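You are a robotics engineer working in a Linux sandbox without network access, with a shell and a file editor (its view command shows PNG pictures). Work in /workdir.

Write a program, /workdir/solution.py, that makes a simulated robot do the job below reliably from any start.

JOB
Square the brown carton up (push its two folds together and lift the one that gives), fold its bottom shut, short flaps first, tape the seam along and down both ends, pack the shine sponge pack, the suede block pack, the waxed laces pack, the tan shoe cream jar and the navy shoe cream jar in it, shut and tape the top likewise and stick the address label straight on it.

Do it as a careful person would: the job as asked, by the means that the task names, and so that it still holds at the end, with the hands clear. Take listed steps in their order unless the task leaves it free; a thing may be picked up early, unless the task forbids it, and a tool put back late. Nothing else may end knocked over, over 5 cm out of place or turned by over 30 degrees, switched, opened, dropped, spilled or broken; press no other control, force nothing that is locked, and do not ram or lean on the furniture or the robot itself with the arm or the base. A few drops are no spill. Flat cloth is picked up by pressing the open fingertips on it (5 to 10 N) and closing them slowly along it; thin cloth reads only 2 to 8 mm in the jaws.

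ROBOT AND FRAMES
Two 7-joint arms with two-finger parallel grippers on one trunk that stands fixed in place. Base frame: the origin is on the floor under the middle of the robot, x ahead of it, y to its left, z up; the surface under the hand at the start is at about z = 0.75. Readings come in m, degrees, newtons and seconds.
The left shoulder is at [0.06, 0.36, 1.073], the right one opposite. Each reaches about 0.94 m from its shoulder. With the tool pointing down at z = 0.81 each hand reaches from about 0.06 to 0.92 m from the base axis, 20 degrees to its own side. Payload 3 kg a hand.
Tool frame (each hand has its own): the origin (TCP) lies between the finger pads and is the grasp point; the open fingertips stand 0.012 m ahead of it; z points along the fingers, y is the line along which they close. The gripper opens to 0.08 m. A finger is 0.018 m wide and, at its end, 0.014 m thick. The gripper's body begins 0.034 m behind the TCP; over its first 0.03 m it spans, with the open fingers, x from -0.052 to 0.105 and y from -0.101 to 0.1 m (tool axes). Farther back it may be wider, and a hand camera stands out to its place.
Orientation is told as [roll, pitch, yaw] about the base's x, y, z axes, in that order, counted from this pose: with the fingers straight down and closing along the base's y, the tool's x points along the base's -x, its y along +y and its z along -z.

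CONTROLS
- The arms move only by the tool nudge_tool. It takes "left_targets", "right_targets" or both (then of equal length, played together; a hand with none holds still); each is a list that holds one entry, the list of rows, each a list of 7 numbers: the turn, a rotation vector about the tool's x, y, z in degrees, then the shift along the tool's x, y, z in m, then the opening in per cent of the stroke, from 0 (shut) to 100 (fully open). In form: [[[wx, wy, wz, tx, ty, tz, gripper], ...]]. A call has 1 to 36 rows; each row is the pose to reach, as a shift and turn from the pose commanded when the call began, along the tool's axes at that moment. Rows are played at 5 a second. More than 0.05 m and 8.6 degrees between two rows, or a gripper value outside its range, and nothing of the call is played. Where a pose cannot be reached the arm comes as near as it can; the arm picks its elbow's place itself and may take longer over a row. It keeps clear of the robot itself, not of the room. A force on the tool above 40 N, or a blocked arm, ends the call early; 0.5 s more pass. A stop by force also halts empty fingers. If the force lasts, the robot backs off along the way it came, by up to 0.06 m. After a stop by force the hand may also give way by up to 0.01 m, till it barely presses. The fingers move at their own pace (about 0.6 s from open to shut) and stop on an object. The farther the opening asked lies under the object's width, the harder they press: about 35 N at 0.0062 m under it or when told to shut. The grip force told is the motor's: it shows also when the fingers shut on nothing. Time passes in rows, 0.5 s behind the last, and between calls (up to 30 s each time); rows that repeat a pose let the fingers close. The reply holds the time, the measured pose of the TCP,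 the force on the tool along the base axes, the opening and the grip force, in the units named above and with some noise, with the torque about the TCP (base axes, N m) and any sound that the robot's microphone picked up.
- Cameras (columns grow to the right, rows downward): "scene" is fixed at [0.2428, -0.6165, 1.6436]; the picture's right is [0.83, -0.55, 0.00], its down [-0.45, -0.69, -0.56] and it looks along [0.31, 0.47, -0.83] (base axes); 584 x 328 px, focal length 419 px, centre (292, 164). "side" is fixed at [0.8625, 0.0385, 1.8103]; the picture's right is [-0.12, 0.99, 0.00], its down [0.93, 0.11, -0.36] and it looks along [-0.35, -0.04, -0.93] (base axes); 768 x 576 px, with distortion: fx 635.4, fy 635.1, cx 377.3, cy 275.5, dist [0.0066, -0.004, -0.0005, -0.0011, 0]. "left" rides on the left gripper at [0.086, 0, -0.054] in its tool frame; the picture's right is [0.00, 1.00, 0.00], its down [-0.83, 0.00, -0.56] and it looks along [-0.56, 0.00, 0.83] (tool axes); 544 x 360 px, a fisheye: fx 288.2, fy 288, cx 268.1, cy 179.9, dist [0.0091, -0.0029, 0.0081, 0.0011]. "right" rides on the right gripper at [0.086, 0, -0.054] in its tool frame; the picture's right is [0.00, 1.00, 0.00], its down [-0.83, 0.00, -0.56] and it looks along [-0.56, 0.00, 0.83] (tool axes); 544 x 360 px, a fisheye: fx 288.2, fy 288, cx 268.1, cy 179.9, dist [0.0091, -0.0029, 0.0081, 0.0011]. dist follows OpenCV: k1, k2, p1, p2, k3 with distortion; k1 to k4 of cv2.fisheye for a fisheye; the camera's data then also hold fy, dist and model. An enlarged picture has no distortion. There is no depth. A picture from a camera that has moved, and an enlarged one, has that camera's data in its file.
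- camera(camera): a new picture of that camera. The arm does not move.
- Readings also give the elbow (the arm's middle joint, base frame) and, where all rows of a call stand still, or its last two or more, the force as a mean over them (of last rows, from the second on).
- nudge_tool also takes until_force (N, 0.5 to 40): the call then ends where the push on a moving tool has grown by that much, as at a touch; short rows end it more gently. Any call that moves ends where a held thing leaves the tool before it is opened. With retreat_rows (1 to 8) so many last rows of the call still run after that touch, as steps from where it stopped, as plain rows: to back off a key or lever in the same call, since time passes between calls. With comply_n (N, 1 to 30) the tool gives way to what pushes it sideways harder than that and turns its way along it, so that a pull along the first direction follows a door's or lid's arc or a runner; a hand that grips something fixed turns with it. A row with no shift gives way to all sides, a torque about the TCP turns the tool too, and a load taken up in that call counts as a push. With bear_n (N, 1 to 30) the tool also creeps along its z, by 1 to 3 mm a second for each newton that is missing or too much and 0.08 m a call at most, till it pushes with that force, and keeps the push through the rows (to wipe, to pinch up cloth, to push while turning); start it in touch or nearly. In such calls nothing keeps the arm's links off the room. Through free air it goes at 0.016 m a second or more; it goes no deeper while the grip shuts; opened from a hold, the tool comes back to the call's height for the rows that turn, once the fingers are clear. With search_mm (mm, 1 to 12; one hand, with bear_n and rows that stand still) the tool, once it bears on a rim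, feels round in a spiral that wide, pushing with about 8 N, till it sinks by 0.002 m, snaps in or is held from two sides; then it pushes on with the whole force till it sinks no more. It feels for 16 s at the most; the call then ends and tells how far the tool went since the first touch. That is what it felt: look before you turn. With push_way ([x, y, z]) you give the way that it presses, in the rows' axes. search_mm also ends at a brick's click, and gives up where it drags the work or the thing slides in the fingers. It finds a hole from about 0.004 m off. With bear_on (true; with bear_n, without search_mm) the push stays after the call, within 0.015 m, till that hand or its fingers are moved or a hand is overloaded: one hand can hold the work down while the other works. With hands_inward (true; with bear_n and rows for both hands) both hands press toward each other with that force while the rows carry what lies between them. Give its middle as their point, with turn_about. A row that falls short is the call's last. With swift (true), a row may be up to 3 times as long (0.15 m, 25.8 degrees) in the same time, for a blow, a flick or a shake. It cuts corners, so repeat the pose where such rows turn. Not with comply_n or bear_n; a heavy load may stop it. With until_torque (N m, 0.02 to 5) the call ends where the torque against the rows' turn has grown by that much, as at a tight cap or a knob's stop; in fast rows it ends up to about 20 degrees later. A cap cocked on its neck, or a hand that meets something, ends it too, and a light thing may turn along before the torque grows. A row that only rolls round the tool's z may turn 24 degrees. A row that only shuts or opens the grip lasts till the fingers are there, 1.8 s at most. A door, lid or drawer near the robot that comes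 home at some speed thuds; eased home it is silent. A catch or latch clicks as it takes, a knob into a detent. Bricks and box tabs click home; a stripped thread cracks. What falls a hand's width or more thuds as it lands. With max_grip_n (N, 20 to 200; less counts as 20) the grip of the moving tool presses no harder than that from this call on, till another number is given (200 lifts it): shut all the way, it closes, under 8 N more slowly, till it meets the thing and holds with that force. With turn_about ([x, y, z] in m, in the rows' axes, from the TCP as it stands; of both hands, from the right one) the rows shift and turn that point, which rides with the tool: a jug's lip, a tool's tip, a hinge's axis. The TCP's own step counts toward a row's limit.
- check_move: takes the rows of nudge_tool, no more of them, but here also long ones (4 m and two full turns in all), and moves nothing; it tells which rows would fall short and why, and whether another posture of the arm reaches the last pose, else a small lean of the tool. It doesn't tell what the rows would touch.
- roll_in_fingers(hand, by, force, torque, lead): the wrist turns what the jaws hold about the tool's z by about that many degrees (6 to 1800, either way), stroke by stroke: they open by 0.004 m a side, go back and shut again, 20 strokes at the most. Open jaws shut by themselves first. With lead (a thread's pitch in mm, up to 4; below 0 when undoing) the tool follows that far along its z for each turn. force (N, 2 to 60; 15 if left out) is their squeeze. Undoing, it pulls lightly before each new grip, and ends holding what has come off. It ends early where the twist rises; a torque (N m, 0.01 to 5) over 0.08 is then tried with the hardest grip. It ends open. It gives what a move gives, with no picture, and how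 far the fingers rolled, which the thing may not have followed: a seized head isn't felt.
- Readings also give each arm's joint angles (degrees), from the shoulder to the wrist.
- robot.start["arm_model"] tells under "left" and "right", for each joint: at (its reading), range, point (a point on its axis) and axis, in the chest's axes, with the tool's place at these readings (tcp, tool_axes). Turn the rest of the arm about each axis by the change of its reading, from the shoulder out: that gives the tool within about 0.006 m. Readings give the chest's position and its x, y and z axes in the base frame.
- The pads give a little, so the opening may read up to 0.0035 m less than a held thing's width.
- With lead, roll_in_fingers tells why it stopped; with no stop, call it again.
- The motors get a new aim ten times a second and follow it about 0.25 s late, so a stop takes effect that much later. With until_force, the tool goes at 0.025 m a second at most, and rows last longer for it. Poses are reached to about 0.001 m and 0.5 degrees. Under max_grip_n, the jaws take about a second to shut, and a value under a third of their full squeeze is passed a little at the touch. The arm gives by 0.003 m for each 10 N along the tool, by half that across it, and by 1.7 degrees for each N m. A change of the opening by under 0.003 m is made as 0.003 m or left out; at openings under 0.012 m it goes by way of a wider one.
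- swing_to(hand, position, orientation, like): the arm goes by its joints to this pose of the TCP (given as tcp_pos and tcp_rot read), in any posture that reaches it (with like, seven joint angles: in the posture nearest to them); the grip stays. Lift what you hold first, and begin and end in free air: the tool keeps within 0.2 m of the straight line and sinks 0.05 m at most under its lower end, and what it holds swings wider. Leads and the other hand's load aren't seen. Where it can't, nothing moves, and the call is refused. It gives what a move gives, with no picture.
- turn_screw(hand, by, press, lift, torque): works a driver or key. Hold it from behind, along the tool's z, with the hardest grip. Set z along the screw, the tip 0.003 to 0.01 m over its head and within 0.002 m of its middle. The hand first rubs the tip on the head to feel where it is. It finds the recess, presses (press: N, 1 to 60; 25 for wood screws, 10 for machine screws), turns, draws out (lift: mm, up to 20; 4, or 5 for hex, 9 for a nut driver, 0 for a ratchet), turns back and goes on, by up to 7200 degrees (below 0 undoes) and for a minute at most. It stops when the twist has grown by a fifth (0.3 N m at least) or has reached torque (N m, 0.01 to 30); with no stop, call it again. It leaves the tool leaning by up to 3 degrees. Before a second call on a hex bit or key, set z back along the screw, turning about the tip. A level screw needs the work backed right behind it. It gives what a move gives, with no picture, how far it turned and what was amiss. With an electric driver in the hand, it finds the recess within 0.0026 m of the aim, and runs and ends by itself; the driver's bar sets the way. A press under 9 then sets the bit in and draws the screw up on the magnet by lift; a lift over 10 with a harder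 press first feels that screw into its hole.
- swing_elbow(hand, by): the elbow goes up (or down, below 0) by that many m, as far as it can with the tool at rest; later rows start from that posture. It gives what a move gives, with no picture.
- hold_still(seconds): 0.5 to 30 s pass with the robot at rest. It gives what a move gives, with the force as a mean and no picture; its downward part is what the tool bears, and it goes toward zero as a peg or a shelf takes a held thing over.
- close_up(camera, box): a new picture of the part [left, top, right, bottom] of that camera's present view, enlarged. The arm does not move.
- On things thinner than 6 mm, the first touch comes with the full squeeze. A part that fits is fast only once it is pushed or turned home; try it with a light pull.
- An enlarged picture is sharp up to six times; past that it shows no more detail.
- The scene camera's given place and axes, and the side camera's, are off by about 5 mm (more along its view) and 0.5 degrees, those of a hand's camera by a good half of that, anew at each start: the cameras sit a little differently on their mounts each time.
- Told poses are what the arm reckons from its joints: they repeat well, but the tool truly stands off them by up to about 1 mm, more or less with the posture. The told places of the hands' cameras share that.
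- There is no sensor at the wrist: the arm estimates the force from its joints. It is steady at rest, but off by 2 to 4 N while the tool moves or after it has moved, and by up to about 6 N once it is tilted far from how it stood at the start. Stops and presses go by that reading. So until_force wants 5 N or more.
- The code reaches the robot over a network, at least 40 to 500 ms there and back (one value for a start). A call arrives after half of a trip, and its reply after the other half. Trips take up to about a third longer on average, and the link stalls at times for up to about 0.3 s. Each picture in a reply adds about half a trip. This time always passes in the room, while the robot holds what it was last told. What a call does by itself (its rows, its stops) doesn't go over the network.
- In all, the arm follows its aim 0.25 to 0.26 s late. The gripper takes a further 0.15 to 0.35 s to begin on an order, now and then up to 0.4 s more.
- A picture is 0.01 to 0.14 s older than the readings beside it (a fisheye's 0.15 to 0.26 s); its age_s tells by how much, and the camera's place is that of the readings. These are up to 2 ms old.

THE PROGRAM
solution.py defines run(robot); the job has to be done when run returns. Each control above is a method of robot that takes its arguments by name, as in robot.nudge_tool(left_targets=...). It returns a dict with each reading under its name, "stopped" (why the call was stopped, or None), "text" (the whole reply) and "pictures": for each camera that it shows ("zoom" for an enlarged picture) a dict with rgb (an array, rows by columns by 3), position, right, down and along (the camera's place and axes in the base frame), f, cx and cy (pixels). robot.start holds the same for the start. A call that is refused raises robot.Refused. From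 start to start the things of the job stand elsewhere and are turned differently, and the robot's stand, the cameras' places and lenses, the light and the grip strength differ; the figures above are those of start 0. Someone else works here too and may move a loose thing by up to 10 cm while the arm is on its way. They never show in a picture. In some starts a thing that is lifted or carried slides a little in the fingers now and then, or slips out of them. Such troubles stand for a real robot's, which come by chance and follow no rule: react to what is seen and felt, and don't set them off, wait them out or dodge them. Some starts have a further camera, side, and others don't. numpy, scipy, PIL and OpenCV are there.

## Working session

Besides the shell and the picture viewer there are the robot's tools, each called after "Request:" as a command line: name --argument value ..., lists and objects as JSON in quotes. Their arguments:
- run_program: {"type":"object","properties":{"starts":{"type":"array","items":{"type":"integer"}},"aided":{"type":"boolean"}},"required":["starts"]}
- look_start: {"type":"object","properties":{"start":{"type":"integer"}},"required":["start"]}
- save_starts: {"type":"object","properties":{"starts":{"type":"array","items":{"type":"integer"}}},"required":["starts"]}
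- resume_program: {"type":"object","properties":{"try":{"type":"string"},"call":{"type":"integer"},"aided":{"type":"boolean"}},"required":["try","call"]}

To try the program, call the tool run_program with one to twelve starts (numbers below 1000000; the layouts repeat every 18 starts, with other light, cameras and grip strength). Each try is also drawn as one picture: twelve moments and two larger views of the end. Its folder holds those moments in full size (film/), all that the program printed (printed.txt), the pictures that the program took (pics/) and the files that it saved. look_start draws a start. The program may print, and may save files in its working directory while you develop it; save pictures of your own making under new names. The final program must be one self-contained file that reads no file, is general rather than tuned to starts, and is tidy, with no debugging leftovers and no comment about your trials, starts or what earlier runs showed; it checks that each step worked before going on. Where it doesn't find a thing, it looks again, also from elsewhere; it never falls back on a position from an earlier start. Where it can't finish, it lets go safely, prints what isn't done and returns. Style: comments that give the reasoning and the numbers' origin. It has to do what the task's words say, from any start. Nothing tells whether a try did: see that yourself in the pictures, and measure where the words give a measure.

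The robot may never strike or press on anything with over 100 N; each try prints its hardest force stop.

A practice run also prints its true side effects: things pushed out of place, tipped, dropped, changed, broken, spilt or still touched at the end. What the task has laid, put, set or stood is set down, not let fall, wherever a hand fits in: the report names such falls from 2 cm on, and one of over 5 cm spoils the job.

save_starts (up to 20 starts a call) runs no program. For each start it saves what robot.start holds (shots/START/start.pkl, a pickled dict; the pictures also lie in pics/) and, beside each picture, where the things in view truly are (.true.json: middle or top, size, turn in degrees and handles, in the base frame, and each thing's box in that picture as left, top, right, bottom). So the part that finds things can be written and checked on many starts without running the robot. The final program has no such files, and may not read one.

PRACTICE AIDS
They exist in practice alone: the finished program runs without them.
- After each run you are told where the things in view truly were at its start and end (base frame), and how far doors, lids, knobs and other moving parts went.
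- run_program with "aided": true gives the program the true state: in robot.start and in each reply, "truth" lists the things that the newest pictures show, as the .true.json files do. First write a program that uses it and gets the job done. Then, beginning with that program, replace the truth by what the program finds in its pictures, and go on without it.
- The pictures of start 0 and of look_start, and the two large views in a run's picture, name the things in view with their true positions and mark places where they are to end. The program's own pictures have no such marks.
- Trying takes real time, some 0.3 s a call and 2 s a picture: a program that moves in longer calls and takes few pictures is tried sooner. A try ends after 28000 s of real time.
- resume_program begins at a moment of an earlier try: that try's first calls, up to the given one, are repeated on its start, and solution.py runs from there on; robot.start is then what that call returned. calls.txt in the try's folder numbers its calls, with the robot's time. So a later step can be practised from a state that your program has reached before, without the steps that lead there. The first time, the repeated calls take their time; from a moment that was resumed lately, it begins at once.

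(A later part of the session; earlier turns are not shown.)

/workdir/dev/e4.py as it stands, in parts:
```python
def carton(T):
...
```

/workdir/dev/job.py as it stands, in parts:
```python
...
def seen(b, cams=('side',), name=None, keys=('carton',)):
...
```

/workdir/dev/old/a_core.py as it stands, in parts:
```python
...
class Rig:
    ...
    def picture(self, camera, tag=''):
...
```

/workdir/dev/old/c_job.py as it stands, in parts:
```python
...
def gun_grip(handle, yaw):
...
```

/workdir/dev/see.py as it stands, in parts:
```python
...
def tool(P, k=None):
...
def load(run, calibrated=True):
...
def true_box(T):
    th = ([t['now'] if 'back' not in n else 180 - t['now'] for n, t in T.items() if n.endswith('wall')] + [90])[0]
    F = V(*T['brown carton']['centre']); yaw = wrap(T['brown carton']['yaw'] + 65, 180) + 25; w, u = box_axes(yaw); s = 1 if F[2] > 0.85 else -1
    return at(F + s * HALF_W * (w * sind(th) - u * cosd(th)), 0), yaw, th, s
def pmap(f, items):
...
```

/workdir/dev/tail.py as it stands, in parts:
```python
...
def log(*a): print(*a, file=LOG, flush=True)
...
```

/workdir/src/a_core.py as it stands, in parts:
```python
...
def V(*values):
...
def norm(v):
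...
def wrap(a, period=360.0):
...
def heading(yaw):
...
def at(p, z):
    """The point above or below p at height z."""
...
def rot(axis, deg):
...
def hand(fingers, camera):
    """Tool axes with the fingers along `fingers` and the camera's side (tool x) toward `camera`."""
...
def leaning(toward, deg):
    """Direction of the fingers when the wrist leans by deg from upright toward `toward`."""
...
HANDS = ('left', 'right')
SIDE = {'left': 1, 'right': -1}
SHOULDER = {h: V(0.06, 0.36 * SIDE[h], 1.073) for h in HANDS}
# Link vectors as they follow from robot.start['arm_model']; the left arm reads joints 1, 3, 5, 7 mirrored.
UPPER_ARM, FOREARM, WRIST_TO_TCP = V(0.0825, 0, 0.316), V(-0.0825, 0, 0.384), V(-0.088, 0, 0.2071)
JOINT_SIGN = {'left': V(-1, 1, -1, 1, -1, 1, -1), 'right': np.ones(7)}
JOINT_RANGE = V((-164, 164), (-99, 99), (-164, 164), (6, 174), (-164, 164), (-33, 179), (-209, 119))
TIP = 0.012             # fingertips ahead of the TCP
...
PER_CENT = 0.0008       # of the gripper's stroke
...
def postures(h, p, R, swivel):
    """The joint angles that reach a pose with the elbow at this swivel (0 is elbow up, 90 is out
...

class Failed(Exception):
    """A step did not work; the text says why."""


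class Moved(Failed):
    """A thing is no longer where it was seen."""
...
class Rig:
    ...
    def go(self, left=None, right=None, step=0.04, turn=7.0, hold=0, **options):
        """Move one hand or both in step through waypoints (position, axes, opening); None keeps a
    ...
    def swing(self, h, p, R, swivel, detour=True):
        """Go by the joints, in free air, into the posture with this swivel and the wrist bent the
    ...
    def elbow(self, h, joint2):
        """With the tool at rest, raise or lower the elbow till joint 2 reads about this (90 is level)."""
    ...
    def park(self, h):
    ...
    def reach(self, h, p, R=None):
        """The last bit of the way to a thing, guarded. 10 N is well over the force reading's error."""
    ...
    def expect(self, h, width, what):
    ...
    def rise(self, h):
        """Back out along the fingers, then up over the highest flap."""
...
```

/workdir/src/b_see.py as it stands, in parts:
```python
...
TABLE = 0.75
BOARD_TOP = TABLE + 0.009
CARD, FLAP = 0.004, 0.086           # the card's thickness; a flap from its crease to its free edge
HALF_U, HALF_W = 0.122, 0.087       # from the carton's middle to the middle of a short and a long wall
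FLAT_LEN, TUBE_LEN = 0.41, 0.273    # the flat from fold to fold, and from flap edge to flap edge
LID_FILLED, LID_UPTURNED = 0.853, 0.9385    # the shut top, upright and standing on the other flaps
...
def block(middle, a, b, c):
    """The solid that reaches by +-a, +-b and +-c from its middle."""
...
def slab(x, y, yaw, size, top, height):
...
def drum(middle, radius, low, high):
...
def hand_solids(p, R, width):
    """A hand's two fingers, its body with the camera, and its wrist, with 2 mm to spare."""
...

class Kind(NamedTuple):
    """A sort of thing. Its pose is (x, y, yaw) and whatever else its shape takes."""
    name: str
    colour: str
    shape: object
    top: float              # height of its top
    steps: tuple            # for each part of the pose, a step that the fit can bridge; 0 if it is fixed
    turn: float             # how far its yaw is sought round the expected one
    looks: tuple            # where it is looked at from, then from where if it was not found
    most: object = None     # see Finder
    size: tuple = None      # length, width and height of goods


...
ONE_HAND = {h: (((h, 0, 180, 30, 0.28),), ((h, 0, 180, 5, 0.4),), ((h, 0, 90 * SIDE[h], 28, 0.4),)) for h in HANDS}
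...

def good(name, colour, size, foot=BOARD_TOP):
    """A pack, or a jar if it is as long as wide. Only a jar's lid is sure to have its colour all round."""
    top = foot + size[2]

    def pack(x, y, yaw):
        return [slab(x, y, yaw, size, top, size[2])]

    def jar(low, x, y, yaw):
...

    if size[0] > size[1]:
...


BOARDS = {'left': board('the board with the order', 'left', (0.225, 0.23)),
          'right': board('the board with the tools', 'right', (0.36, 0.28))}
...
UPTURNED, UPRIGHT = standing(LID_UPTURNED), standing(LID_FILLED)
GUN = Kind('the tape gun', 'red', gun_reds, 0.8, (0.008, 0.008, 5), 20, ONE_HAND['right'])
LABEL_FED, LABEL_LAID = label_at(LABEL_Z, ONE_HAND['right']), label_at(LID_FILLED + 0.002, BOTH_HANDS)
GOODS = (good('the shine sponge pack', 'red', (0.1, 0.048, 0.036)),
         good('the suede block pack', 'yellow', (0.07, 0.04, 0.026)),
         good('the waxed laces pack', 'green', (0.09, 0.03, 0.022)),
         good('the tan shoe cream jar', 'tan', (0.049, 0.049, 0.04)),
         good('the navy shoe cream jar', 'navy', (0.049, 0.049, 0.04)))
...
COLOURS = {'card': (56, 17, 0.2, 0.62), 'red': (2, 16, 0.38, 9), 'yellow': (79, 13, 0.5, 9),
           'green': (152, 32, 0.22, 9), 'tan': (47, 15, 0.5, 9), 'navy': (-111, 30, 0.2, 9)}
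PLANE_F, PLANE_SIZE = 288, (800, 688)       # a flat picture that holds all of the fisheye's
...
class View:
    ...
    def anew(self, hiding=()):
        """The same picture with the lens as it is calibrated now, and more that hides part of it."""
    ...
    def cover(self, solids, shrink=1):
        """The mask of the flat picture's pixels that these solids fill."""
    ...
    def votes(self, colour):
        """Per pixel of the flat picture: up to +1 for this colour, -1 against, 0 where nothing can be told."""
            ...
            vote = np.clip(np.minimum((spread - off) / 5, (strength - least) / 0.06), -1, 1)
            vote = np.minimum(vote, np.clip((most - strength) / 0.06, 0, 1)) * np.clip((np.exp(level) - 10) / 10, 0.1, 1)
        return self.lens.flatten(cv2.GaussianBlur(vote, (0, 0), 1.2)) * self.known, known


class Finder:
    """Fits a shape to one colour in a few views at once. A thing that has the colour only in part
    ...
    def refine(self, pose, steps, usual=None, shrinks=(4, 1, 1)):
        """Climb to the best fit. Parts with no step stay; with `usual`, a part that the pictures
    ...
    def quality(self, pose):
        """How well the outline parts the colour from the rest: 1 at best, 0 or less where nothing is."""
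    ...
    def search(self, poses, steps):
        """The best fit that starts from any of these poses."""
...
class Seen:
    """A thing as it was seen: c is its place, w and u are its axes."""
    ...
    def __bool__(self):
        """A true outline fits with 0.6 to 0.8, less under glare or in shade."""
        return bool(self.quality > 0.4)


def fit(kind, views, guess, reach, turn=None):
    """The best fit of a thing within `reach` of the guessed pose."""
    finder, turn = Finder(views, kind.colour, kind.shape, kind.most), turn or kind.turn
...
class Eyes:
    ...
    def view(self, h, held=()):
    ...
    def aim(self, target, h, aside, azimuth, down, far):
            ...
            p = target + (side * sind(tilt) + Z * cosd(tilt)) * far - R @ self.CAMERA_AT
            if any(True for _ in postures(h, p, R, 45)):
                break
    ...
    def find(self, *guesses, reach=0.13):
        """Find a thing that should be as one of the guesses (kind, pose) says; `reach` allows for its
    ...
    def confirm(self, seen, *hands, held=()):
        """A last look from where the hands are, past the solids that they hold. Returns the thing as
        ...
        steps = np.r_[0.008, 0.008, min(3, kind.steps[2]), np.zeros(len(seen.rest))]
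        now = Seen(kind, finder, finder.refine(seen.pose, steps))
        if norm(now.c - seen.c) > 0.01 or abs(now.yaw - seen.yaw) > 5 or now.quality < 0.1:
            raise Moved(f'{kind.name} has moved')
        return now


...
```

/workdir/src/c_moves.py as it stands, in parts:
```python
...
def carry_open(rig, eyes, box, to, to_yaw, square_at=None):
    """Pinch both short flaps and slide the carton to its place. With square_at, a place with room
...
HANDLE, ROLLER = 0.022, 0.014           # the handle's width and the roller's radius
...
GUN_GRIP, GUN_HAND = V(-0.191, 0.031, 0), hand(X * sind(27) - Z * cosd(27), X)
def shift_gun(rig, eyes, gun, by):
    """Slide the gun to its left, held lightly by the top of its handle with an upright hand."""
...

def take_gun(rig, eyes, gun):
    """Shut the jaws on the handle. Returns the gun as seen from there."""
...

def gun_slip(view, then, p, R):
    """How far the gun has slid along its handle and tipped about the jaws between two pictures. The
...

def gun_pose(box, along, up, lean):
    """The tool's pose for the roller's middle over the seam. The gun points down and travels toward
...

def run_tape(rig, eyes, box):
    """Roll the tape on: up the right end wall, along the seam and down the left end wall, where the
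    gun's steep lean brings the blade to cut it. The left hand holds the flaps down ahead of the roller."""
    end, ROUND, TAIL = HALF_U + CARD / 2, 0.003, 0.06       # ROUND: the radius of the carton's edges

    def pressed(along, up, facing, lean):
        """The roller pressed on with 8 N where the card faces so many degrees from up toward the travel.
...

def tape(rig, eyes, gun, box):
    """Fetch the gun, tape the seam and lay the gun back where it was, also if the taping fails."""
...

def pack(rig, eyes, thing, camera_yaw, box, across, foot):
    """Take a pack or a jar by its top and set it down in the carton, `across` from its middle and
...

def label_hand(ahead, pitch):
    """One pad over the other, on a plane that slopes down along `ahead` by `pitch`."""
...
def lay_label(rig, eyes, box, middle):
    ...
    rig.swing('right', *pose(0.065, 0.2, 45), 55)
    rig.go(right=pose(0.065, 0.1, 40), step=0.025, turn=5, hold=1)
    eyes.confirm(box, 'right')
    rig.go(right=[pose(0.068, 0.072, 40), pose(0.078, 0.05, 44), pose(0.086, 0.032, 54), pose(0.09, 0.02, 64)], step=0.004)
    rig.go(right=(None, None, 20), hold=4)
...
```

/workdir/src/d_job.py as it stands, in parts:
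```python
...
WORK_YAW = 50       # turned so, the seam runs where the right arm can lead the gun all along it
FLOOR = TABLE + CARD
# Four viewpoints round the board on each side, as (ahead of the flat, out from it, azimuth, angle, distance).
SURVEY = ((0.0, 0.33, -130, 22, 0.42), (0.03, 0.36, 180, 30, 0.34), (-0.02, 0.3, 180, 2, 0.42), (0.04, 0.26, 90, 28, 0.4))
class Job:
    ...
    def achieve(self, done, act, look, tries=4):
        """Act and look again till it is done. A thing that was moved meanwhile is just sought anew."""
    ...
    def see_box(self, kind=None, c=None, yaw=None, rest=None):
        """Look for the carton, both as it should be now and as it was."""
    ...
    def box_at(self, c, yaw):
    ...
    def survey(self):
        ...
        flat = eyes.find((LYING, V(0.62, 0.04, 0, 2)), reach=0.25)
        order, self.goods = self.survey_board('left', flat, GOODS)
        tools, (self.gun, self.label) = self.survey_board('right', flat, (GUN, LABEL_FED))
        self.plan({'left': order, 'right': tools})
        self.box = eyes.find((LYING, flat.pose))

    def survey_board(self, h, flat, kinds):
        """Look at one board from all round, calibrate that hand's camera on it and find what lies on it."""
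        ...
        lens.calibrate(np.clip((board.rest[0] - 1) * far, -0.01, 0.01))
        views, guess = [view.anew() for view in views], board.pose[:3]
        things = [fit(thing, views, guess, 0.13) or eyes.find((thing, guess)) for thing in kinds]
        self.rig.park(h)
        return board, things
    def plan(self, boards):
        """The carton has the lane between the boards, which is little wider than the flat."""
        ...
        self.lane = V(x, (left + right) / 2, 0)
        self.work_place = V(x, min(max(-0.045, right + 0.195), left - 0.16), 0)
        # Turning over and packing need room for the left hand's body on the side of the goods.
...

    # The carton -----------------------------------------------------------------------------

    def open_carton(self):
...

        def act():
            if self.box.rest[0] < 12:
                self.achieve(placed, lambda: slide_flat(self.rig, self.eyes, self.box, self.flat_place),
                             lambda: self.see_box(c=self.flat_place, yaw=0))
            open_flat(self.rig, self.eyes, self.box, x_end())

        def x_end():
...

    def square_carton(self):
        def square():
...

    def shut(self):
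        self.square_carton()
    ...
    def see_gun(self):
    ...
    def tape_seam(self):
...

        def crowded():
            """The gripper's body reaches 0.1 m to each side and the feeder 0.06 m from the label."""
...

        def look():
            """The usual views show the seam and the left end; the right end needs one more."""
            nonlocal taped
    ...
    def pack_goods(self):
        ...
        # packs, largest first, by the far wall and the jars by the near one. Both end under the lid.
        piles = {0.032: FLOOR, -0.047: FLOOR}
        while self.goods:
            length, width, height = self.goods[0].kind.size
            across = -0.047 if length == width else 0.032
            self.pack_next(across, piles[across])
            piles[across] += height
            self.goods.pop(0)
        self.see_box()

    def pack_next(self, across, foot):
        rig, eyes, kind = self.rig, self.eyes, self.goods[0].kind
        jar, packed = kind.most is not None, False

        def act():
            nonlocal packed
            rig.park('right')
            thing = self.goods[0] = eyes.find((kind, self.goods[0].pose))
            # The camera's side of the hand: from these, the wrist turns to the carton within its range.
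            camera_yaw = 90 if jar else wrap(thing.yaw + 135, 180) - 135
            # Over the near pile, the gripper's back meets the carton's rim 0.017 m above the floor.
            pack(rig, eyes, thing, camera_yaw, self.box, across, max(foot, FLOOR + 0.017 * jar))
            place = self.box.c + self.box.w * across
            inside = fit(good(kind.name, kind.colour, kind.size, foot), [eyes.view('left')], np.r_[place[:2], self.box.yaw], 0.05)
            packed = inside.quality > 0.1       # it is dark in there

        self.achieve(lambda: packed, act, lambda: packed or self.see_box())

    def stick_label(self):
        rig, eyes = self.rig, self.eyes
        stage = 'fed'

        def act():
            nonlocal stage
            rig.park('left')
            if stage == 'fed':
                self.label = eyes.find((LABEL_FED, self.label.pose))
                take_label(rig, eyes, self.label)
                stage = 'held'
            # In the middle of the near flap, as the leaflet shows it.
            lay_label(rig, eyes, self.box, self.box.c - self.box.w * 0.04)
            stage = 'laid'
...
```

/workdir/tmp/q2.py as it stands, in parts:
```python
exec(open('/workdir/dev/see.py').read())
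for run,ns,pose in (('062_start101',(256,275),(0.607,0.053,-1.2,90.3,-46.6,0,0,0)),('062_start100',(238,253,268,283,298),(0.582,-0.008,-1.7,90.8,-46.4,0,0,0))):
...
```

```bash
cd /workdir; cp -r src tmp/src_063; python3 - <<'E'
import re
def sub(f, old, new, n=1):
    s=open(f).read(); assert s.count(old)>=1, (f, old[:60]); assert n!=1 or s.count(old)==1, (f, 'many', old[:60]); open(f,'w').write(s.replace(old,new))
A,B,C,D=[f'src/{x}.py' for x in ('a_core','b_see','c_moves','d_job')]
# core
sub(A,'''class Failed(Exception):''','''def reaches(h, p, R, swivel):
    return any(True for _ in postures(h, p, R, swivel))


class Failed(Exception):''')
sub(B,'''            if any(True for _ in postures(h, p, R, 45)):''','''            if reaches(h, p, R, 45):''')
sub(B,'''class Kind(NamedTuple):''','''def clearance(p, R, width, solids):
    """The least gap between these solids and a hand that comes straight down to its pose. The gap
    between two solids is the shortest mean of the differences between their corners."""
    gaps = [1.0]
    for part, solid in itertools.product(hand_solids(p, R, width), solids):
        spans = (np.vstack([part, part + Z * 0.2])[:, None] - solid).reshape(-1, 3)
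        gaps.append(optimize.nnls(np.vstack([spans.T, np.ones(len(spans))]), V(0, 0, 0, 1))[1])
    return min(gaps)


class Kind(NamedTuple):''')
s=open(B).read(); i=s.index('def good(name'); j=s.index('BOARDS = {')
open(B,'w').write(s[:i]+'''def good(name, colour, size, looks=ONE_HAND['left']):
    """A pack, or a jar if it is as long as wide. Its pose ends with the height of its foot. Only a
    jar's lid is sure to have its colour all round."""
    length, width, height = size

    def pack(x, y, yaw, foot):
        return [slab(x, y, yaw, size, foot + height, height)]

    def jar(bare, x, y, yaw, foot):
        return [drum(V(x, y, 0), width / 2, foot + bare, foot + height)]

    top = BOARD_TOP + height
    if length > width:
        return Kind(name, colour, pack, top, (0.007, 0.007, 15, 0), 90, looks, None, size)
    return Kind(name, colour, partial(jar, height - 0.012), top, (0.007, 0.007, 0, 0), 0, looks, partial(jar, 0), size)


def fallen(kind):
    """A good as it may lie after a fall: a pack also on its side. That takes two views to tell."""
    length, width, height = kind.size
    sizes = [kind.size, (length, height, width)] if length > width else [kind.size]
    return [good(kind.name, kind.colour, size, WIDE_LOOKS) for size in sizes]


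'''+s[j:])
sub(B,'''for h in HANDS}


def board(''','''for h in HANDS}
WIDE_LOOKS = ((('left', 0, 180, 12, 0.4), ('left', 0, 90, 30, 0.4)), (('left', 0.1, 140, 25, 0.45),))


def board(''')
sub(B,'''            vote = np.minimum(vote, np.clip((most - strength) / 0.06, 0, 1)) * np.clip((np.exp(level) - 10) / 10, 0.1, 1)
''','''            vote = np.minimum(vote, np.clip((most - strength) / 0.06, 0, 1))
            if colour == 'tan':     # card deep in the carton is nearly as strong, but its ln R/G is under 0.34
                vote = np.clip((a - 0.36) / 0.04, -1, vote)
            vote *= np.clip((np.exp(level) - 10) / 10, 0.1, 1)
''')
sub(B,"""'tan': (47, 15, 0.5, 9)""","""'tan': (44, 18, 0.4, 9)""")
sub(B,'''        return bool(self.quality > 0.4)
''','''        return bool(self.quality > 0.4)

    def solids(self):
        return (self.kind.most or self.kind.shape)(*self.pose)
''')
sub(B,'''        now = Seen(kind, finder, finder.refine(seen.pose, steps))
        if norm(now.c - seen.c) > 0.01 or abs(now.yaw - seen.yaw) > 5 or now.quality < 0.1:
            raise Moved(f'{kind.name} has moved')
        return now
''','''        now, still = Seen(kind, finder, finder.refine(seen.pose, steps)), Seen(kind, finder, seen.pose)
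        if norm(now.c - seen.c) < 0.01 and abs(now.yaw - seen.yaw) < 5 and now.quality > 0.1:
            return now
        if still.quality > max(now.quality, 0.25):      # the fit was drawn off by something of its colour
            return still
        raise Moved(f'{kind.name} has moved')


def lies_in(box, kind, view):
    """Whether a good's colour shows within the carton's rim, on half as much as its smallest side."""
    rim = slab(*box.c[:2], box.yaw, (2 * HALF_W - 0.01, 2 * HALF_U - 0.01), box.top, 0)
    pixels = (view.votes(kind.colour)[0].clip(0) * view.cover([rim])).sum()
    return pixels * ((view.origin[2] - TABLE) / PLANE_F) ** 2 > kind.size[1] * kind.size[2] / 2
''')
E
cat > tmp/t1.py <<'E'
exec(open('/workdir/dev/see.py').read())
class B_: pass
def one(r):
    L=load(f'063_start{r}'); lines=open(f'/workdir/runs/063_start{r}/log.txt').read().split('\n'); out=[]
    for l in lines:
        if 'SEE fit act:1529' in l:
            n=int(l[1:l.index(']')]); v=L[n]; T=v.picture['truth']; T=T if isinstance(T,dict) else {t['name']:t for t in T}
            c,yaw,th,s=true_box(T); yaw=wrap(yaw,180)
            F=V(*T['brown carton']['centre']); c=at(F+HALF_W*X*(1 if F[0]<tool(v.picture)[0][0]-0.02 else -1),0)
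            rim=slab(*c[:2],0,(2*HALF_W-0.01,2*HALF_U-0.01),LID_FILLED,0); m=v.cover([rim])
            out.append(l.split()[4][:5]+' '+' '.join(f'{(v.votes(k.colour)[0].clip(0)*m).sum()*((v.origin[2]-TABLE)/PLANE_F)**2/(k.size[1]*k.size[2]):.1f}' for k in GOODS))
    q=[]
    for l in lines:
        if 'SEE find act:1523 tan' in l or 'SEE confirm pack:1203 tan' in l:
            n=int(l[1:l.index(']')]); v=L[n]; T=v.picture['truth']; T=T if isinstance(T,dict) else {t['name']:t for t in T}
            c=T['tan shoe cream jar']['centre']; s=fit(GOODS[3],[v],(c[0]+0.03,c[1],0,BOARD_TOP),0.13 if 'find' in l else 0.03); q.append(f'q{s.quality:.2f} {norm(s.c-at(c,0))*1e3:.1f}mm')
    return f'{r} '+' | '.join(out)+'  '+' '.join(q)
print('\n'.join(pmap(one,range(103,115))))
import re
L=load('063_start113'); lines=open('/workdir/runs/063_start113/log.txt').read().split('\n')
for n,pose in ((436,(0.576,0.002,50.3,91.5,82.5,81.7,92.6,92.6)),(445,(0.575,0.003,50.0,91.6,81.0,81.1,93.9,89.9))):
    F=Finder([L[n]],'card',UPRIGHT.shape); p=F.refine(pose,(0.008,0.008,3,0,0,0,0,0)); print(F.quality(pose),F.quality(p),p.round(3))
E
python3 tmp/t1.py
```

```text
103 shine 2.5 0.0 0.0 0.0 0.0 | suede 0.4 3.7 0.0 0.2 0.0 | waxed 0.4 0.3 4.3 0.2 0.0 | tan 0.0 0.1 2.1 0.8 0.0  q0.68 0.1mm q0.55 0.8mm
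104 shine 2.1 0.0 0.0 0.0 0.0 | suede 0.4 3.7 0.0 0.0 0.0 | waxed 0.3 0.2 4.5 0.1 0.0 | tan 0.0 0.1 2.3 0.9 0.0 | navy 0.0 0.1 2.3 0.0 1.1  q0.69 0.8mm q0.56 0.3mm
105 shine 2.4 0.0 0.0 0.0 0.0  
106 shine 2.0 0.0 0.0 0.0 0.0 | suede 0.4 3.8 0.0 0.0 0.0 | waxed 0.3 0.2 4.0 0.0 0.0 | tan 0.0 0.1 1.9 0.9 0.0 | navy 0.0 0.1 2.0 0.0 1.3  q0.66 0.8mm q0.52 0.4mm
107 shine 2.3 0.0 0.0 0.0 0.0 | suede 0.4 3.7 0.0 0.0 0.0 | waxed 0.3 0.2 4.5 0.0 0.0 | tan 0.0 0.1 2.2 1.0 0.0 | navy 0.0 0.0 2.2 0.0 1.1  q0.70 0.8mm q0.59 0.8mm
108 shine 2.5 0.0 0.0 0.0 0.0 | suede 0.4 3.7 0.0 0.0 0.0 | waxed 0.4 0.3 4.4 0.1 0.0 | tan 0.0 0.1 2.3 1.0 0.0 | navy 0.0 0.1 2.3 0.0 0.8  q0.69 0.7mm q0.57 1.4mm
109 shine 2.3 0.0 0.0 0.0 0.0 | suede 0.4 3.7 0.0 0.1 0.0 | waxed 0.3 0.2 4.3 0.1 0.0 | tan 0.0 0.1 2.0 1.0 0.0 | navy 0.0 0.1 2.1 0.0 0.9  q0.66 1.0mm q0.44 1.3mm
110 shine 2.4 0.0 0.0 0.0 0.0 | suede 0.4 3.7 0.0 0.0 0.0 | waxed 0.3 0.2 4.3 0.0 0.0 | tan 0.0 0.1 2.1 0.8 0.0 | navy 0.0 0.1 2.2 0.0 1.1  q0.69 1.3mm q0.51 0.9mm
111 shine 2.3 0.0 0.0 0.0 0.0 | suede 0.4 3.7 0.0 0.1 0.0 | waxed 0.3 0.2 4.1 0.1 0.0 | tan 0.0 0.1 2.3 0.7 0.0  q0.67 2.6mm q0.55 2.7mm
112 shine 2.6 0.0 0.0 0.0 0.0 | suede 0.4 3.7 0.0 0.0 0.0 | waxed 0.4 0.3 4.3 0.1 0.0 | tan 0.0 0.1 2.0 1.0 0.0 | navy 0.0 0.1 2.1 0.0 1.0  q0.69 0.9mm q0.53 1.4mm
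113 shine 2.4 0.0 0.0 0.0 0.0 | suede 0.3 3.8 0.0 0.0 0.0 | waxed 0.3 0.3 4.4 0.0 0.0 | tan 0.0 0.1 2.1 0.9 0.0 | navy 0.0 0.1 2.1 0.0 1.1  q0.70 1.0mm q0.52 0.6mm q0.66 1.1mm q0.51 0.3mm
114 shine 2.0 0.0 0.0 0.0 0.0 | suede 0.4 3.8 0.0 0.0 0.0 | waxed 0.3 0.3 4.1 0.0 0.0 | tan 0.0 0.1 2.1 0.9 0.0 | navy 0.0 0.1 2.2 0.0 1.1  q0.64 1.5mm q0.50 0.7mm
0.23425101503799528 0.27751149444564244 [5.7300e-01 4.0000e-03 4.4256e+01 9.1500e+01 8.2500e+01 8.1700e+01
 9.2600e+01 9.2600e+01]
0.2679453193328771 0.2806566270237898 [5.720e-01 5.000e-03 4.445e+01 9.160e+01 8.100e+01 8.110e+01 9.390e+01
 8.990e+01]
```

```bash
cd /workdir; cat > tmp/t2.py <<'E'
exec(open('/workdir/dev/see.py').read())
import re
def one(r):
    L=load(r); lines=open(f'/workdir/runs/{r}/log.txt').read().split('\n'); out=[]; pose=None
    for l in lines:
        m=re.search(r'SEE find \S+ carton/U \(([-\d.]+),([-\d.]+)\) ([-\d. ]+) q',l)
        if m: pose=V(float(m[1]),float(m[2]),*map(float,m[3].split()))
        if 'SEE confirm lay_label' in l or ('FAULT confirm:757 the carton' in l and pose[2]>40):
            v=L[int(l[1:l.index(']')])]; p,R=tool(v.picture)
            for hid in (0,1):
                held=[block(p+R[:,2]*0.06-Z*0.01,R[:,0]*0.045,R[:,2]*0.06,Z*0.02)]*hid
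                F=Finder([v.anew(held)],'card',UPRIGHT.shape); q=F.refine(pose,(0.008,0.008,3,0,0,0,0,0)); s=f'q{F.quality(q):.2f} d{norm(q[:2]-pose[:2])*1e3:.0f} y{q[2]-pose[2]:.1f}'
                for d in ((0.03,0),(0,0.03),(-0.023,0.019),(0.023,-0.019),(-0.07,0)):
                    g=pose+np.r_[d,np.zeros(6)]; q=F.refine(g,(0.008,0.008,3,0,0,0,0,0)); s+=' '+('M' if norm(q[:2]-g[:2])>0.012 or F.quality(q)<0.1 or abs(q[2]-g[2])>10 else '-')
                out.append(s)
    return r[-3:]+' '+' | '.join(out[:4])
print('\n'.join(pmap(one,[f'063_start{r}' for r in (104,106,107,108,109,112,113)])))
E
python3 tmp/t2.py
```

```text
104 q0.39 d7 y-0.2 M M M M M | q0.45 d3 y-0.3 M M M M M
106 q0.51 d6 y1.1 M M - M M | q0.65 d5 y0.9 M M M M M
107 q0.57 d4 y0.3 M M - M M | q0.65 d2 y0.4 M M M M M
108 q0.55 d5 y-0.1 M M - M M | q0.54 d2 y-0.0 M M M M M
109 q0.52 d5 y0.4 M M - M M | q0.68 d4 y0.4 M M M M M
112 q0.55 d3 y0.0 M M - M M | q0.66 d2 y0.1 M M M M M
113 q0.30 d1 y-5.5 M M - M M | q0.32 d6 y-6.2 M M M M M | q0.28 d4 y-6.0 M M M M M | q0.32 d5 y-6.0 M M M M M
```

```bash
cd /workdir; cat > tmp/ed.py <<'E'
def sub(f, old, new, n=1):
    s=open(f).read(); assert s.count(old)>=1, (f, old[:60]); assert n!=1 or s.count(old)==1, (f, 'many', old[:60]); open(f,'w').write(s.replace(old,new))
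def cut(f, a, b, new):
    s=open(f).read(); i=s.index(a); j=s.index(b,i); open(f,'w').write(s[:i]+new+s[j:])
A,B,C,D=[f'/workdir/src/{x}.py' for x in ('a_core','b_see','c_moves','d_job')]
E
python3 - <<'E'
exec(open('/workdir/tmp/ed.py').read())
cut(B,'        now, still = Seen(','\n\ndef lies_in','''        now = Seen(kind, finder, finder.refine(seen.pose, steps))
        if norm(now.c - seen.c) > 0.01 or abs(now.yaw - seen.yaw) > 10 or now.quality < 0.1:
            raise Moved(f'{kind.name} has moved')
        return now
''')
sub(B,"on half as much as its smallest side.","on 0.4 times its smallest side or more.")
sub(B,"> kind.size[1] * kind.size[2] / 2","> 0.4 * kind.size[1] * kind.size[2]")
# gun
cut(C,'def take_gun(','def gun_slip','''def gun_grip(c, yaw):
    """The tool's pose at the handle of a gun that lies at c."""
    return at(c + heading(yaw) * 0.042, 0.791), rot(Z, yaw) @ GUN_HAND


def take_gun(rig, eyes, gun):
    p, R = gun_grip(gun.c, gun.yaw)
    rig.swing('right', p + Z * 0.2, R, 76)      # elbow out: the posture from which all of the seam is reached
    rig.go(right=(p + Z * 0.07, R, 45), hold=1)
    gun = eyes.confirm(gun, 'right')
    rig.reach('right', *gun_grip(gun.c, gun.yaw))
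    rig.go(right=(None, None, 0), hold=4)
    rig.expect('right', HANDLE, 'the tape gun')


''')
cut(C,'def gun_pose(','def run_tape','''def gun_pose(box, slip, along, up, lean):
    """The tool's pose for the roller's middle over the seam, allowing for the gun's slip in the jaws.
    The gun points down and travels toward +u, with its handle leaning that way by `lean`."""
    ahead, side = leaning(box.u, lean), np.cross(Z, box.u)
    axes = np.column_stack([ahead, np.cross(side, ahead), side])
    return at(box.c + box.u * along, box.top + up) + axes @ (GUN_GRIP - X * slip[0]), axes @ rot(Y, -slip[1]) @ GUN_HAND


''')
s=open(C).read(); i=s.index('def run_tape'); j=s.index('def tape(')
body=s[i:j].replace('def run_tape(rig, eyes, box):','def run_tape(rig, eyes, box, slip):').replace('gun_pose(box, ','roller(').replace('''# ROUND: the radius of the carton's edges
''','''# ROUND: the radius of the carton's edges
    roller = partial(gun_pose, box, slip)
''')
open(C,'w').write(s[:i]+body+s[j:])
cut(C,'def tape(','\n\n# -----','''def tape(rig, eyes, gun, box, home):
    """Fetch the gun, tape the seam and lay the gun down at `home`, also if the taping fails."""
    def lay_back():
        p, R = gun_grip(*home)
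        rig.go(right=[ready, (at(p, 1.08), R)])
        rig.elbow('right', 70)
        rig.go(right=(p + Z * 0.04,))
        rig.go(right=(p + Z * 0.001,), step=0.005, hold=1, until_force=10)
        rig.go(right=[(None, None, 45)] * 3 + [(p + Z * 0.2,)])

    take_gun(rig, eyes, gun)
    taken, at_rest = (rig.p['right'], rig.R['right']), eyes.view('right')
    ready = gun_pose(box, (0, 0), -HALF_U - 0.06, 0.03, -10)
    try:
        rig.go(right=(taken[0] + Z * 0.04,), step=0.01)
        rig.go(right=[(at(taken[0], 1.08),), ready], hold=1)
        rig.expect('right', HANDLE, 'the tape gun')
        slip = gun_slip(eyes.view('right'), at_rest, *taken)
        if abs(slip[0]) > 0.015 or abs(slip[1]) > 10:       # more would take the wrist out of its range
            raise Failed('the tape gun has slipped in the jaws')
        run_tape(rig, eyes, box, slip)
    except Dropped:
        raise
    except Failed:
        rig.rise('left')
        rig.park('left')
        rig.go(right=(rig.p['right'] + Z * 0.1,), step=0.02)
        lay_back()
        raise
    lay_back()
''')
# goods
cut(C,'def pack(rig','def label_hand','''CARRY_Z, SPARE = 1.02, 0.024       # the TCP's height over the flaps; how much wider than a good the jaws open


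def good_grip(kind, c, camera_yaw, foot):
    """The tool's pose on a good that stands at c. The hand is placed, and for a jar leant, so that
    its back clears the carton's wall; the fingertips go 0.016 m down a pack and 0.01 m down a lid."""
    tilt, ahead, depth = (7, 0.003, 0.01) if kind.most else (0, 0.005, 0.016)
    toward = heading(camera_yaw)
    return at(c + toward * ahead, foot + kind.size[2] + TIP - depth), hand(leaning(toward, tilt), toward)


def take_good(rig, eyes, thing, camera_yaw):
    """Returns the place (c, camera_yaw, foot) where it was taken."""
    kind, foot = thing.kind, thing.rest[0]
    p, R = good_grip(kind, thing.c, camera_yaw, foot)
    rig.park('right')
    rig.swing('left', at(p, CARRY_Z), R, 50)
    rig.go(left=(p + Z * 0.06, R, (kind.size[1] + SPARE) / PER_CENT), hold=1)
    now = eyes.confirm(thing, 'left')
    place = now.c, camera_yaw + now.yaw - thing.yaw, foot
    rig.reach('left', *good_grip(kind, *place))
    rig.go(left=(None, None, 0), hold=5, max_grip_n=20)
    rig.expect('left', kind.size[1], kind.name)
    return place


def carry_good(rig, kind, start, end):
    """Up, and over to above another place. The turn has a stop half way, to keep to the wrist's range."""
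    way = [good_grip(kind, *[a + (b - a) * k for a, b in zip(start, end)]) for k in (0, 0.5, 1)]
    rig.go(left=(rig.p['left'] + Z * 0.05,), step=0.015)
    rig.go(left=[(at(p, CARRY_Z), R) for p, R in way])
    rig.expect('left', kind.size[1], kind.name)


def lower_good(rig, kind, place, clear, aside=0 * Z):
    """Come down fast till the foot is at `clear`, then by touch, and let go. Up to the last 0.01 m
    the hand keeps `aside` of the place."""
    p, R = good_grip(kind, *place)
    rig.go(left=(p + aside + Z * (clear - place[2]), R), step=0.02)
    rig.go(left=[(p + aside + Z * 0.011,), (p + Z * 0.003,), (p,)], step=0.004, hold=1, until_force=10)
    rig.expect('left', kind.size[1], kind.name)
    stood = rig.p['left']
    rig.go(left=[(None, None, (kind.size[1] + SPARE / 2) / PER_CENT)] * 4 + [(stood + Z * 0.05,)], step=0.015)
    rig.go(left=(at(stood, CARRY_Z), None, 100), hold=1, max_grip_n=200)


def pack(rig, eyes, thing, camera_yaw, box, across, foot):
    """Set a good down in the carton, `across` from its middle and with its foot at that height. The
    gripper's body nearly fills the carton: it enters with its jaws along the carton, and with its
    camera toward the wall that the good is farther from."""
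    kind, aside = thing.kind, -box.w * 0.006        # clear of the far wall, or of the packs' pile
    start, place = take_good(rig, eyes, thing, camera_yaw), (box.c + box.w * across, box.yaw + 180 * (across > 0), foot)
    entry = place[0] + aside, *place[1:]
    carry_good(rig, kind, start, entry)
    try:
        length, width, height = kind.size
        eyes.confirm(box, 'left', held=[slab(*entry[0][:2], box.yaw, (length + 0.02, width + 0.012), CARRY_Z + 0.01, height + 0.02)])
    except Moved:
        carry_good(rig, kind, entry, start)
        lower_good(rig, kind, start, start[2] + 0.03)
        raise
    lower_good(rig, kind, place, FLOOR + 0.08, aside)       # over all that can be in there yet


''')
sub(C,'''    rig.go(left=(rig.p['left'] + Z * 0.05,), step=0.015)
    rig.go(left=[(at(p, CARRY_Z), R)''','''    if rig.p['left'][2] < CARRY_Z - 0.05:
        rig.go(left=(rig.p['left'] + Z * 0.05,), step=0.015)
    rig.go(left=[(at(p, CARRY_Z), R)''')
sub(C,'''    rig.go(right=pose(0.065, 0.1, 40), step=0.025, turn=5, hold=1)
    eyes.confirm(box, 'right')
''','''    p, R = pose(0.065, 0.1, 40)
    rig.go(right=(p, R), step=0.025, turn=5, hold=1)
    eyes.confirm(box, 'right', held=[block(p + R[:, 2] * 0.06 - Z * 0.01, R[:, 0] * 0.045, R[:, 2] * 0.06, Z * 0.02)])
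''')
sub(B,'''HALF_U, HALF_W =''','''FLOOR = TABLE + CARD                # of the upright carton
HALF_U, HALF_W =''')
sub(D,'''FLOOR = TABLE + CARD
''','')
# job
sub(D,'''        order, self.goods = self.survey_board('left', flat, GOODS)
        tools, (self.gun, self.label) = self.survey_board('right', flat, (GUN, LABEL_FED))
        self.plan({'left': order, 'right': tools})
''','''        self.order_board, self.goods = self.survey_board('left', flat, GOODS)
        tool_board, (self.gun, self.label) = self.survey_board('right', flat, (GUN, LABEL_FED))
        self.plan({'left': self.order_board, 'right': tool_board})
''')
sub(D,'''        views, guess = [view.anew() for view in views], board.pose[:3]
        things = [fit(thing, views, guess, 0.13) or eyes.find((thing, guess)) for thing in kinds]
''','''        views, guess = [view.anew() for view in views], np.r_[board.pose[:3], BOARD_TOP]
        guesses = [(thing, guess[:len(thing.steps)]) for thing in kinds]
        things = [fit(thing, views, pose, 0.13) or eyes.find((thing, pose)) for thing, pose in guesses]
''')
cut(D,"        self.work_place = V(x, min(max(","\n    # The carton ---",'''        # At the gun the gripper's body (0.101 m to each side) must miss the feeder and the corner of
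        # the turned carton (0.148 m). Apart from that, the farther right the easier for the right arm.
        self.gun_home = self.gun.c + self.gun.u * max(0, self.crowding()), self.gun.yaw
        self.work_place = V(x, max(-0.045, gun_grip(*self.gun_home)[0][1] + 0.256), 0)
        # Turning over and packing need room for the left hand's body on the side of the goods.
        self.fill_place = V(x, min(left - 0.21, self.lane[1] + 0.02), 0)
        self.spare_place = V(x, right + HALF_U + 0.012, 0)

    def crowding(self):
        """How much too near the gun lies to the feeder, which reaches 0.06 m from the label."""
        return 0.168 - (self.gun.c - self.label.c) @ self.label.u
''')
cut(D,"    def square_carton(self):","    def shut(self):",'''    def place_open(self, c, yaw):
        """Bring the open carton to a place, and square it on the way if it is not."""
        def square():
            return abs(self.box.rest[0] - 90) < 5

        self.achieve(lambda: square() and self.box_at(c, yaw),
                     lambda: carry_open(self.rig, self.eyes, self.box, c, yaw, None if square() else self.lane),
                     lambda: self.see_box(c=c, yaw=yaw, rest=np.r_[90, self.box.rest[1:]]))

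    def square_carton(self):
        # A near flap that has been bent out is weaker than the far one: the carton then gives way
        # toward it by 0.009 m as the two are folded.
        self.place_open(self.work_place + heading(WORK_YAW) * 0.009 * (self.box.rest[1] < -30), WORK_YAW)

''')
cut(D,"        def crowded():","        def look():\n            \"\"\"The usual",'''        def act():
            self.see_gun()
            self.achieve(lambda: self.crowding() < 0.004, lambda: shift_gun(rig, eyes, self.gun, self.crowding()), self.see_gun)
            tape(rig, eyes, self.gun, self.box, self.gun_home)

''')
cut(D,"        piles = {0.032","    def stick_label",'''        piles = {0.032: FLOOR, -0.047: FLOOR}
        while self.goods:
            across = -0.047 if self.goods[0].kind.most else 0.032
            piles[across] += self.pack_next(across, piles[across])
            self.goods.pop(0)
        self.see_box()

    def see_good(self, astray):
        """The next good. One that is astray may lie anywhere between its board and the carton."""
        thing, board = self.goods[0], self.order_board
        self.rig.park('right')
        if astray:
            guess = np.r_[(thing.c + self.box.c)[:2] / 2, 0, BOARD_TOP]
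            thing = self.eyes.find(*[(kind, guess) for kind in fallen(thing.kind)], reach=0.22)
        else:
            thing = self.eyes.find((thing.kind, thing.pose))
        if any(abs((thing.c - board.c) @ axis) > size / 2 for axis, size in zip((board.w, board.u), board.kind.size)):
            thing = fit(thing.kind, thing.finder.views, np.r_[thing.pose[:3], TABLE], 0)
        return thing

    def grasp(self, thing):
        """Which way the camera is to point when a good is taken; None if the carton is in the way. Only
        -45 to 275 degrees let the wrist turn to the carton. Room for the fingers comes first."""
        def room(yaw, things):
            p, R = good_grip(thing.kind, thing.c, yaw, thing.rest[0])
            solids = [solid for other in things for solid in other.solids()]
            return min(0.005, clearance(p, R, thing.kind.size[1] + SPARE, solids)) * reaches('left', p, R, 50)

        yaws = np.arange(-45, 275, 45) if thing.kind.most else thing.yaw + np.arange(-360, 541, 180)
        yaws = [yaw for yaw in yaws if -45 <= yaw <= 275 and room(yaw, [self.box]) == 0.005]
        return max(yaws, key=lambda yaw: (room(yaw, self.goods[1:]), -abs(yaw - 110)), default=None)

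    def put_back(self, thing):
        """Bring a good that is too near the carton back to its own place on the board."""
        own = self.goods[0]
        yaws = self.grasp(thing), self.grasp(own)
        if None in yaws:
            raise Failed(f'the hand cannot get at {thing.kind.name}')
        place = own.c, yaws[1], BOARD_TOP
        carry_good(self.rig, thing.kind, take_good(self.rig, self.eyes, thing, yaws[0]), place)
        lower_good(self.rig, thing.kind, place, BOARD_TOP + 0.03)

    def pack_next(self, across, foot):
        """Returns by how much the pile is sure to have grown; a good that slips may also fall in."""
        rig, eyes, kind = self.rig, self.eyes, self.goods[0].kind
        packed, astray, grown = False, False, 0

        def act():
            nonlocal packed, grown
            thing = self.see_good(astray)
            if self.grasp(thing) is None:
                self.place_open(self.spare_place, 0)
                thing = self.see_good(True)
            if self.box_at(self.spare_place, 0):
                self.put_back(thing)
            if not self.box_at(self.fill_place, 0):
                return self.place_open(self.fill_place, 0)
            # Over the near pile, the gripper's back meets the carton's rim 0.017 m above the floor.
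            pack(rig, eyes, thing, self.grasp(thing), self.box, across, max(foot, FLOOR + 0.017 * (across < 0)))
            packed, grown = lies_in(self.box, kind, eyes.view('left')), thing.kind.size[2]

        def look():
            nonlocal packed, astray
            if not packed:
                self.see_box()
                rig.park('right')
                above = eyes.look(at(self.box.c, FLOOR), [('left', 0, 180, 4, 0.38)])[0]
                packed, astray = lies_in(self.box, kind, above), True

        self.achieve(lambda: packed, act, look, tries=7)
        return grown

''')
E
grep -n "fit\b\|Eyes\.\|lies_in\|def " dev/dry2.py | head -50; wc -l dev/dry2.py
```

```text
4:def one(s):
13:        def __init__(s, views=(), *a): s.views = list(views)
14:        def quality(s, pose): return 0.7 if isinstance(pose, np.ndarray) and s.views else 0
17:        def match(s, *a): pass
18:        def calibrate(s, d): pass
21:        def __init__(s, l): s.lens = l
22:        def anew(s, *a): return s
23:    def view(self, h, held=()): r.n += 1; return Vw(self.lenses.setdefault(h, L_()))
24:    def fit(kind, views, guess, reach, turn=None):
31:    ns['Eyes'].view = view; ns['fit'] = fit; ns['Eyes'].confirm = lambda self, seen, *h, **k: seen; ns['Finder'] = lambda *a: F(); ns['tape_shows'] = lambda b, v, ends: bool(ends); ns['gun_slip'] = lambda *a: (0, 0)
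33:    def holds(self, h, width): held[h] = width; return True
35:    def tagged(name, ignore=()):
37:        def g(*a, **k):
49:    def failed(self, *a): init(self, *a); faults.append(f'{tags[-1:]} {a[0]}')
57 dev/dry2.py
```

```bash
cd /workdir; cat dev/dry2.py
```

```text
"""Dry run of the final program with the perception stubbed."""
import sys, os, math, numpy as np; sys.path.insert(0, '/workdir/dev')
from dry import *
def one(s):
    ns = {}
    for f in ('a_core', 'b_see', 'c_moves', 'd_job'): exec(compile(open(f'/workdir/src/{f}.py').read(), f, 'exec'), ns)
    exec(open('/workdir/dev/t_truth.py').read(), ns)
    r = Dry(s); r.fore = 0.06; T = r.T; V, heading, Seen = ns['V'], ns['heading'], ns['Seen']; tags = []
    c, yaw = ns['true_flat'](T); handle, gyaw, _, _ = ns['true_scene'](T); L = T['address label']; O = T['order board']
    gb = V(*L['centre']) + 0.0752 * heading(gyaw) + 0.0719 * heading(gyaw + 90)
    W = {'flat': np.r_[(c + heading(yaw + 90) * 0.085)[:2], yaw, 2], 'the tape gun': np.r_[handle[:2], gyaw], 'the board with the tools': np.r_[gb[:2], gyaw, 1], 'the board with the order': np.r_[O['centre'][:2], ns['wrap'](O['yaw'] + 90, 90), 1]}
    class F:
        def __init__(s, views=(), *a): s.views = list(views)
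        def quality(s, pose): return 0.7 if isinstance(pose, np.ndarray) and s.views else 0
    class L_:
        mount = np.zeros(6)
        def match(s, *a): pass
        def calibrate(s, d): pass
    class Vw:
        origin = V(0, 0, 1); picture = None
        def __init__(s, l): s.lens = l
        def anew(s, *a): return s
    def view(self, h, held=()): r.n += 1; return Vw(self.lenses.setdefault(h, L_()))
    def fit(kind, views, guess, reach, turn=None):
        p = np.array(guess, float)
        if kind is ns['LYING'] and 'flat' in W: p = W['flat']
        elif kind is ns['LABEL_FED']: p = np.r_[L['centre'][:2], gyaw]
        elif kind in ns['GOODS']: t = T[kind.name[4:]]; p = np.r_[t['centre'][:2], ns['wrap'](t['yaw'], 180) * (kind.most is None)]
        elif kind.name in W: p = W[kind.name]
        return Seen(kind, F(views), p)
    ns['Eyes'].view = view; ns['fit'] = fit; ns['Eyes'].confirm = lambda self, seen, *h, **k: seen; ns['Finder'] = lambda *a: F(); ns['tape_shows'] = lambda b, v, ends: bool(ends); ns['gun_slip'] = lambda *a: (0, 0)
    held = {}
    def holds(self, h, width): held[h] = width; return True
    ns['Rig'].holds = holds; ns['Rig'].width = lambda self, h: self.last[h + '_grip_width'] or held.get(h, 0)
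    def tagged(name, ignore=()):
        f = ns[name]
        def g(*a, **k):
            tags.append((r.n, 'look>' + name)); keep = set(r.ignore); r.ignore |= set(ignore)
            if name == 'pack': keep |= {a[2].kind.name.split()[1]}; r.ignore |= keep
            out = f(*a, **k); tags.append((r.n, name)); r.ignore = keep; W.pop('flat', None)
            if name == 'shift_gun':
                d = a[2].u * a[3]; W['the tape gun'] = W['the tape gun'] + d
                for n in ('gun', 'handle'): c_, h_, y_ = r.O[n]; r.O[n] = (c_ + d, h_, y_)
            return out
        ns[name] = g
    for n in 'slide_flat open_flat stand_up carry_open fold_short fold_long splay_near_flap carry_shut turn_over pack lay_label press_label'.split(): tagged(n)
    tagged('shift_gun', ('gun', 'handle')); tagged('tape', ('gun', 'handle')); tagged('take_label', ('feeder',))
    faults = []; init = Exception.__init__
    def failed(self, *a): init(self, *a); faults.append(f'{tags[-1:]} {a[0]}')
    ns['Failed'].__init__ = failed
    ns['run'](r); tags.append((r.n, 'end'))
    return f'{s:2d} t={r.t:.0f} n={r.n} {r.report(tags)} {faults[:3] or ""}'
if __name__ == '__main__':
    from multiprocessing import Pool
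    layouts = range(18) if sys.argv[1] == 'all' else [int(v) for v in sys.argv[1].split(',')]
    with Pool(2) as pool:
        for line in pool.imap(one, layouts): print(line, flush=True)
```

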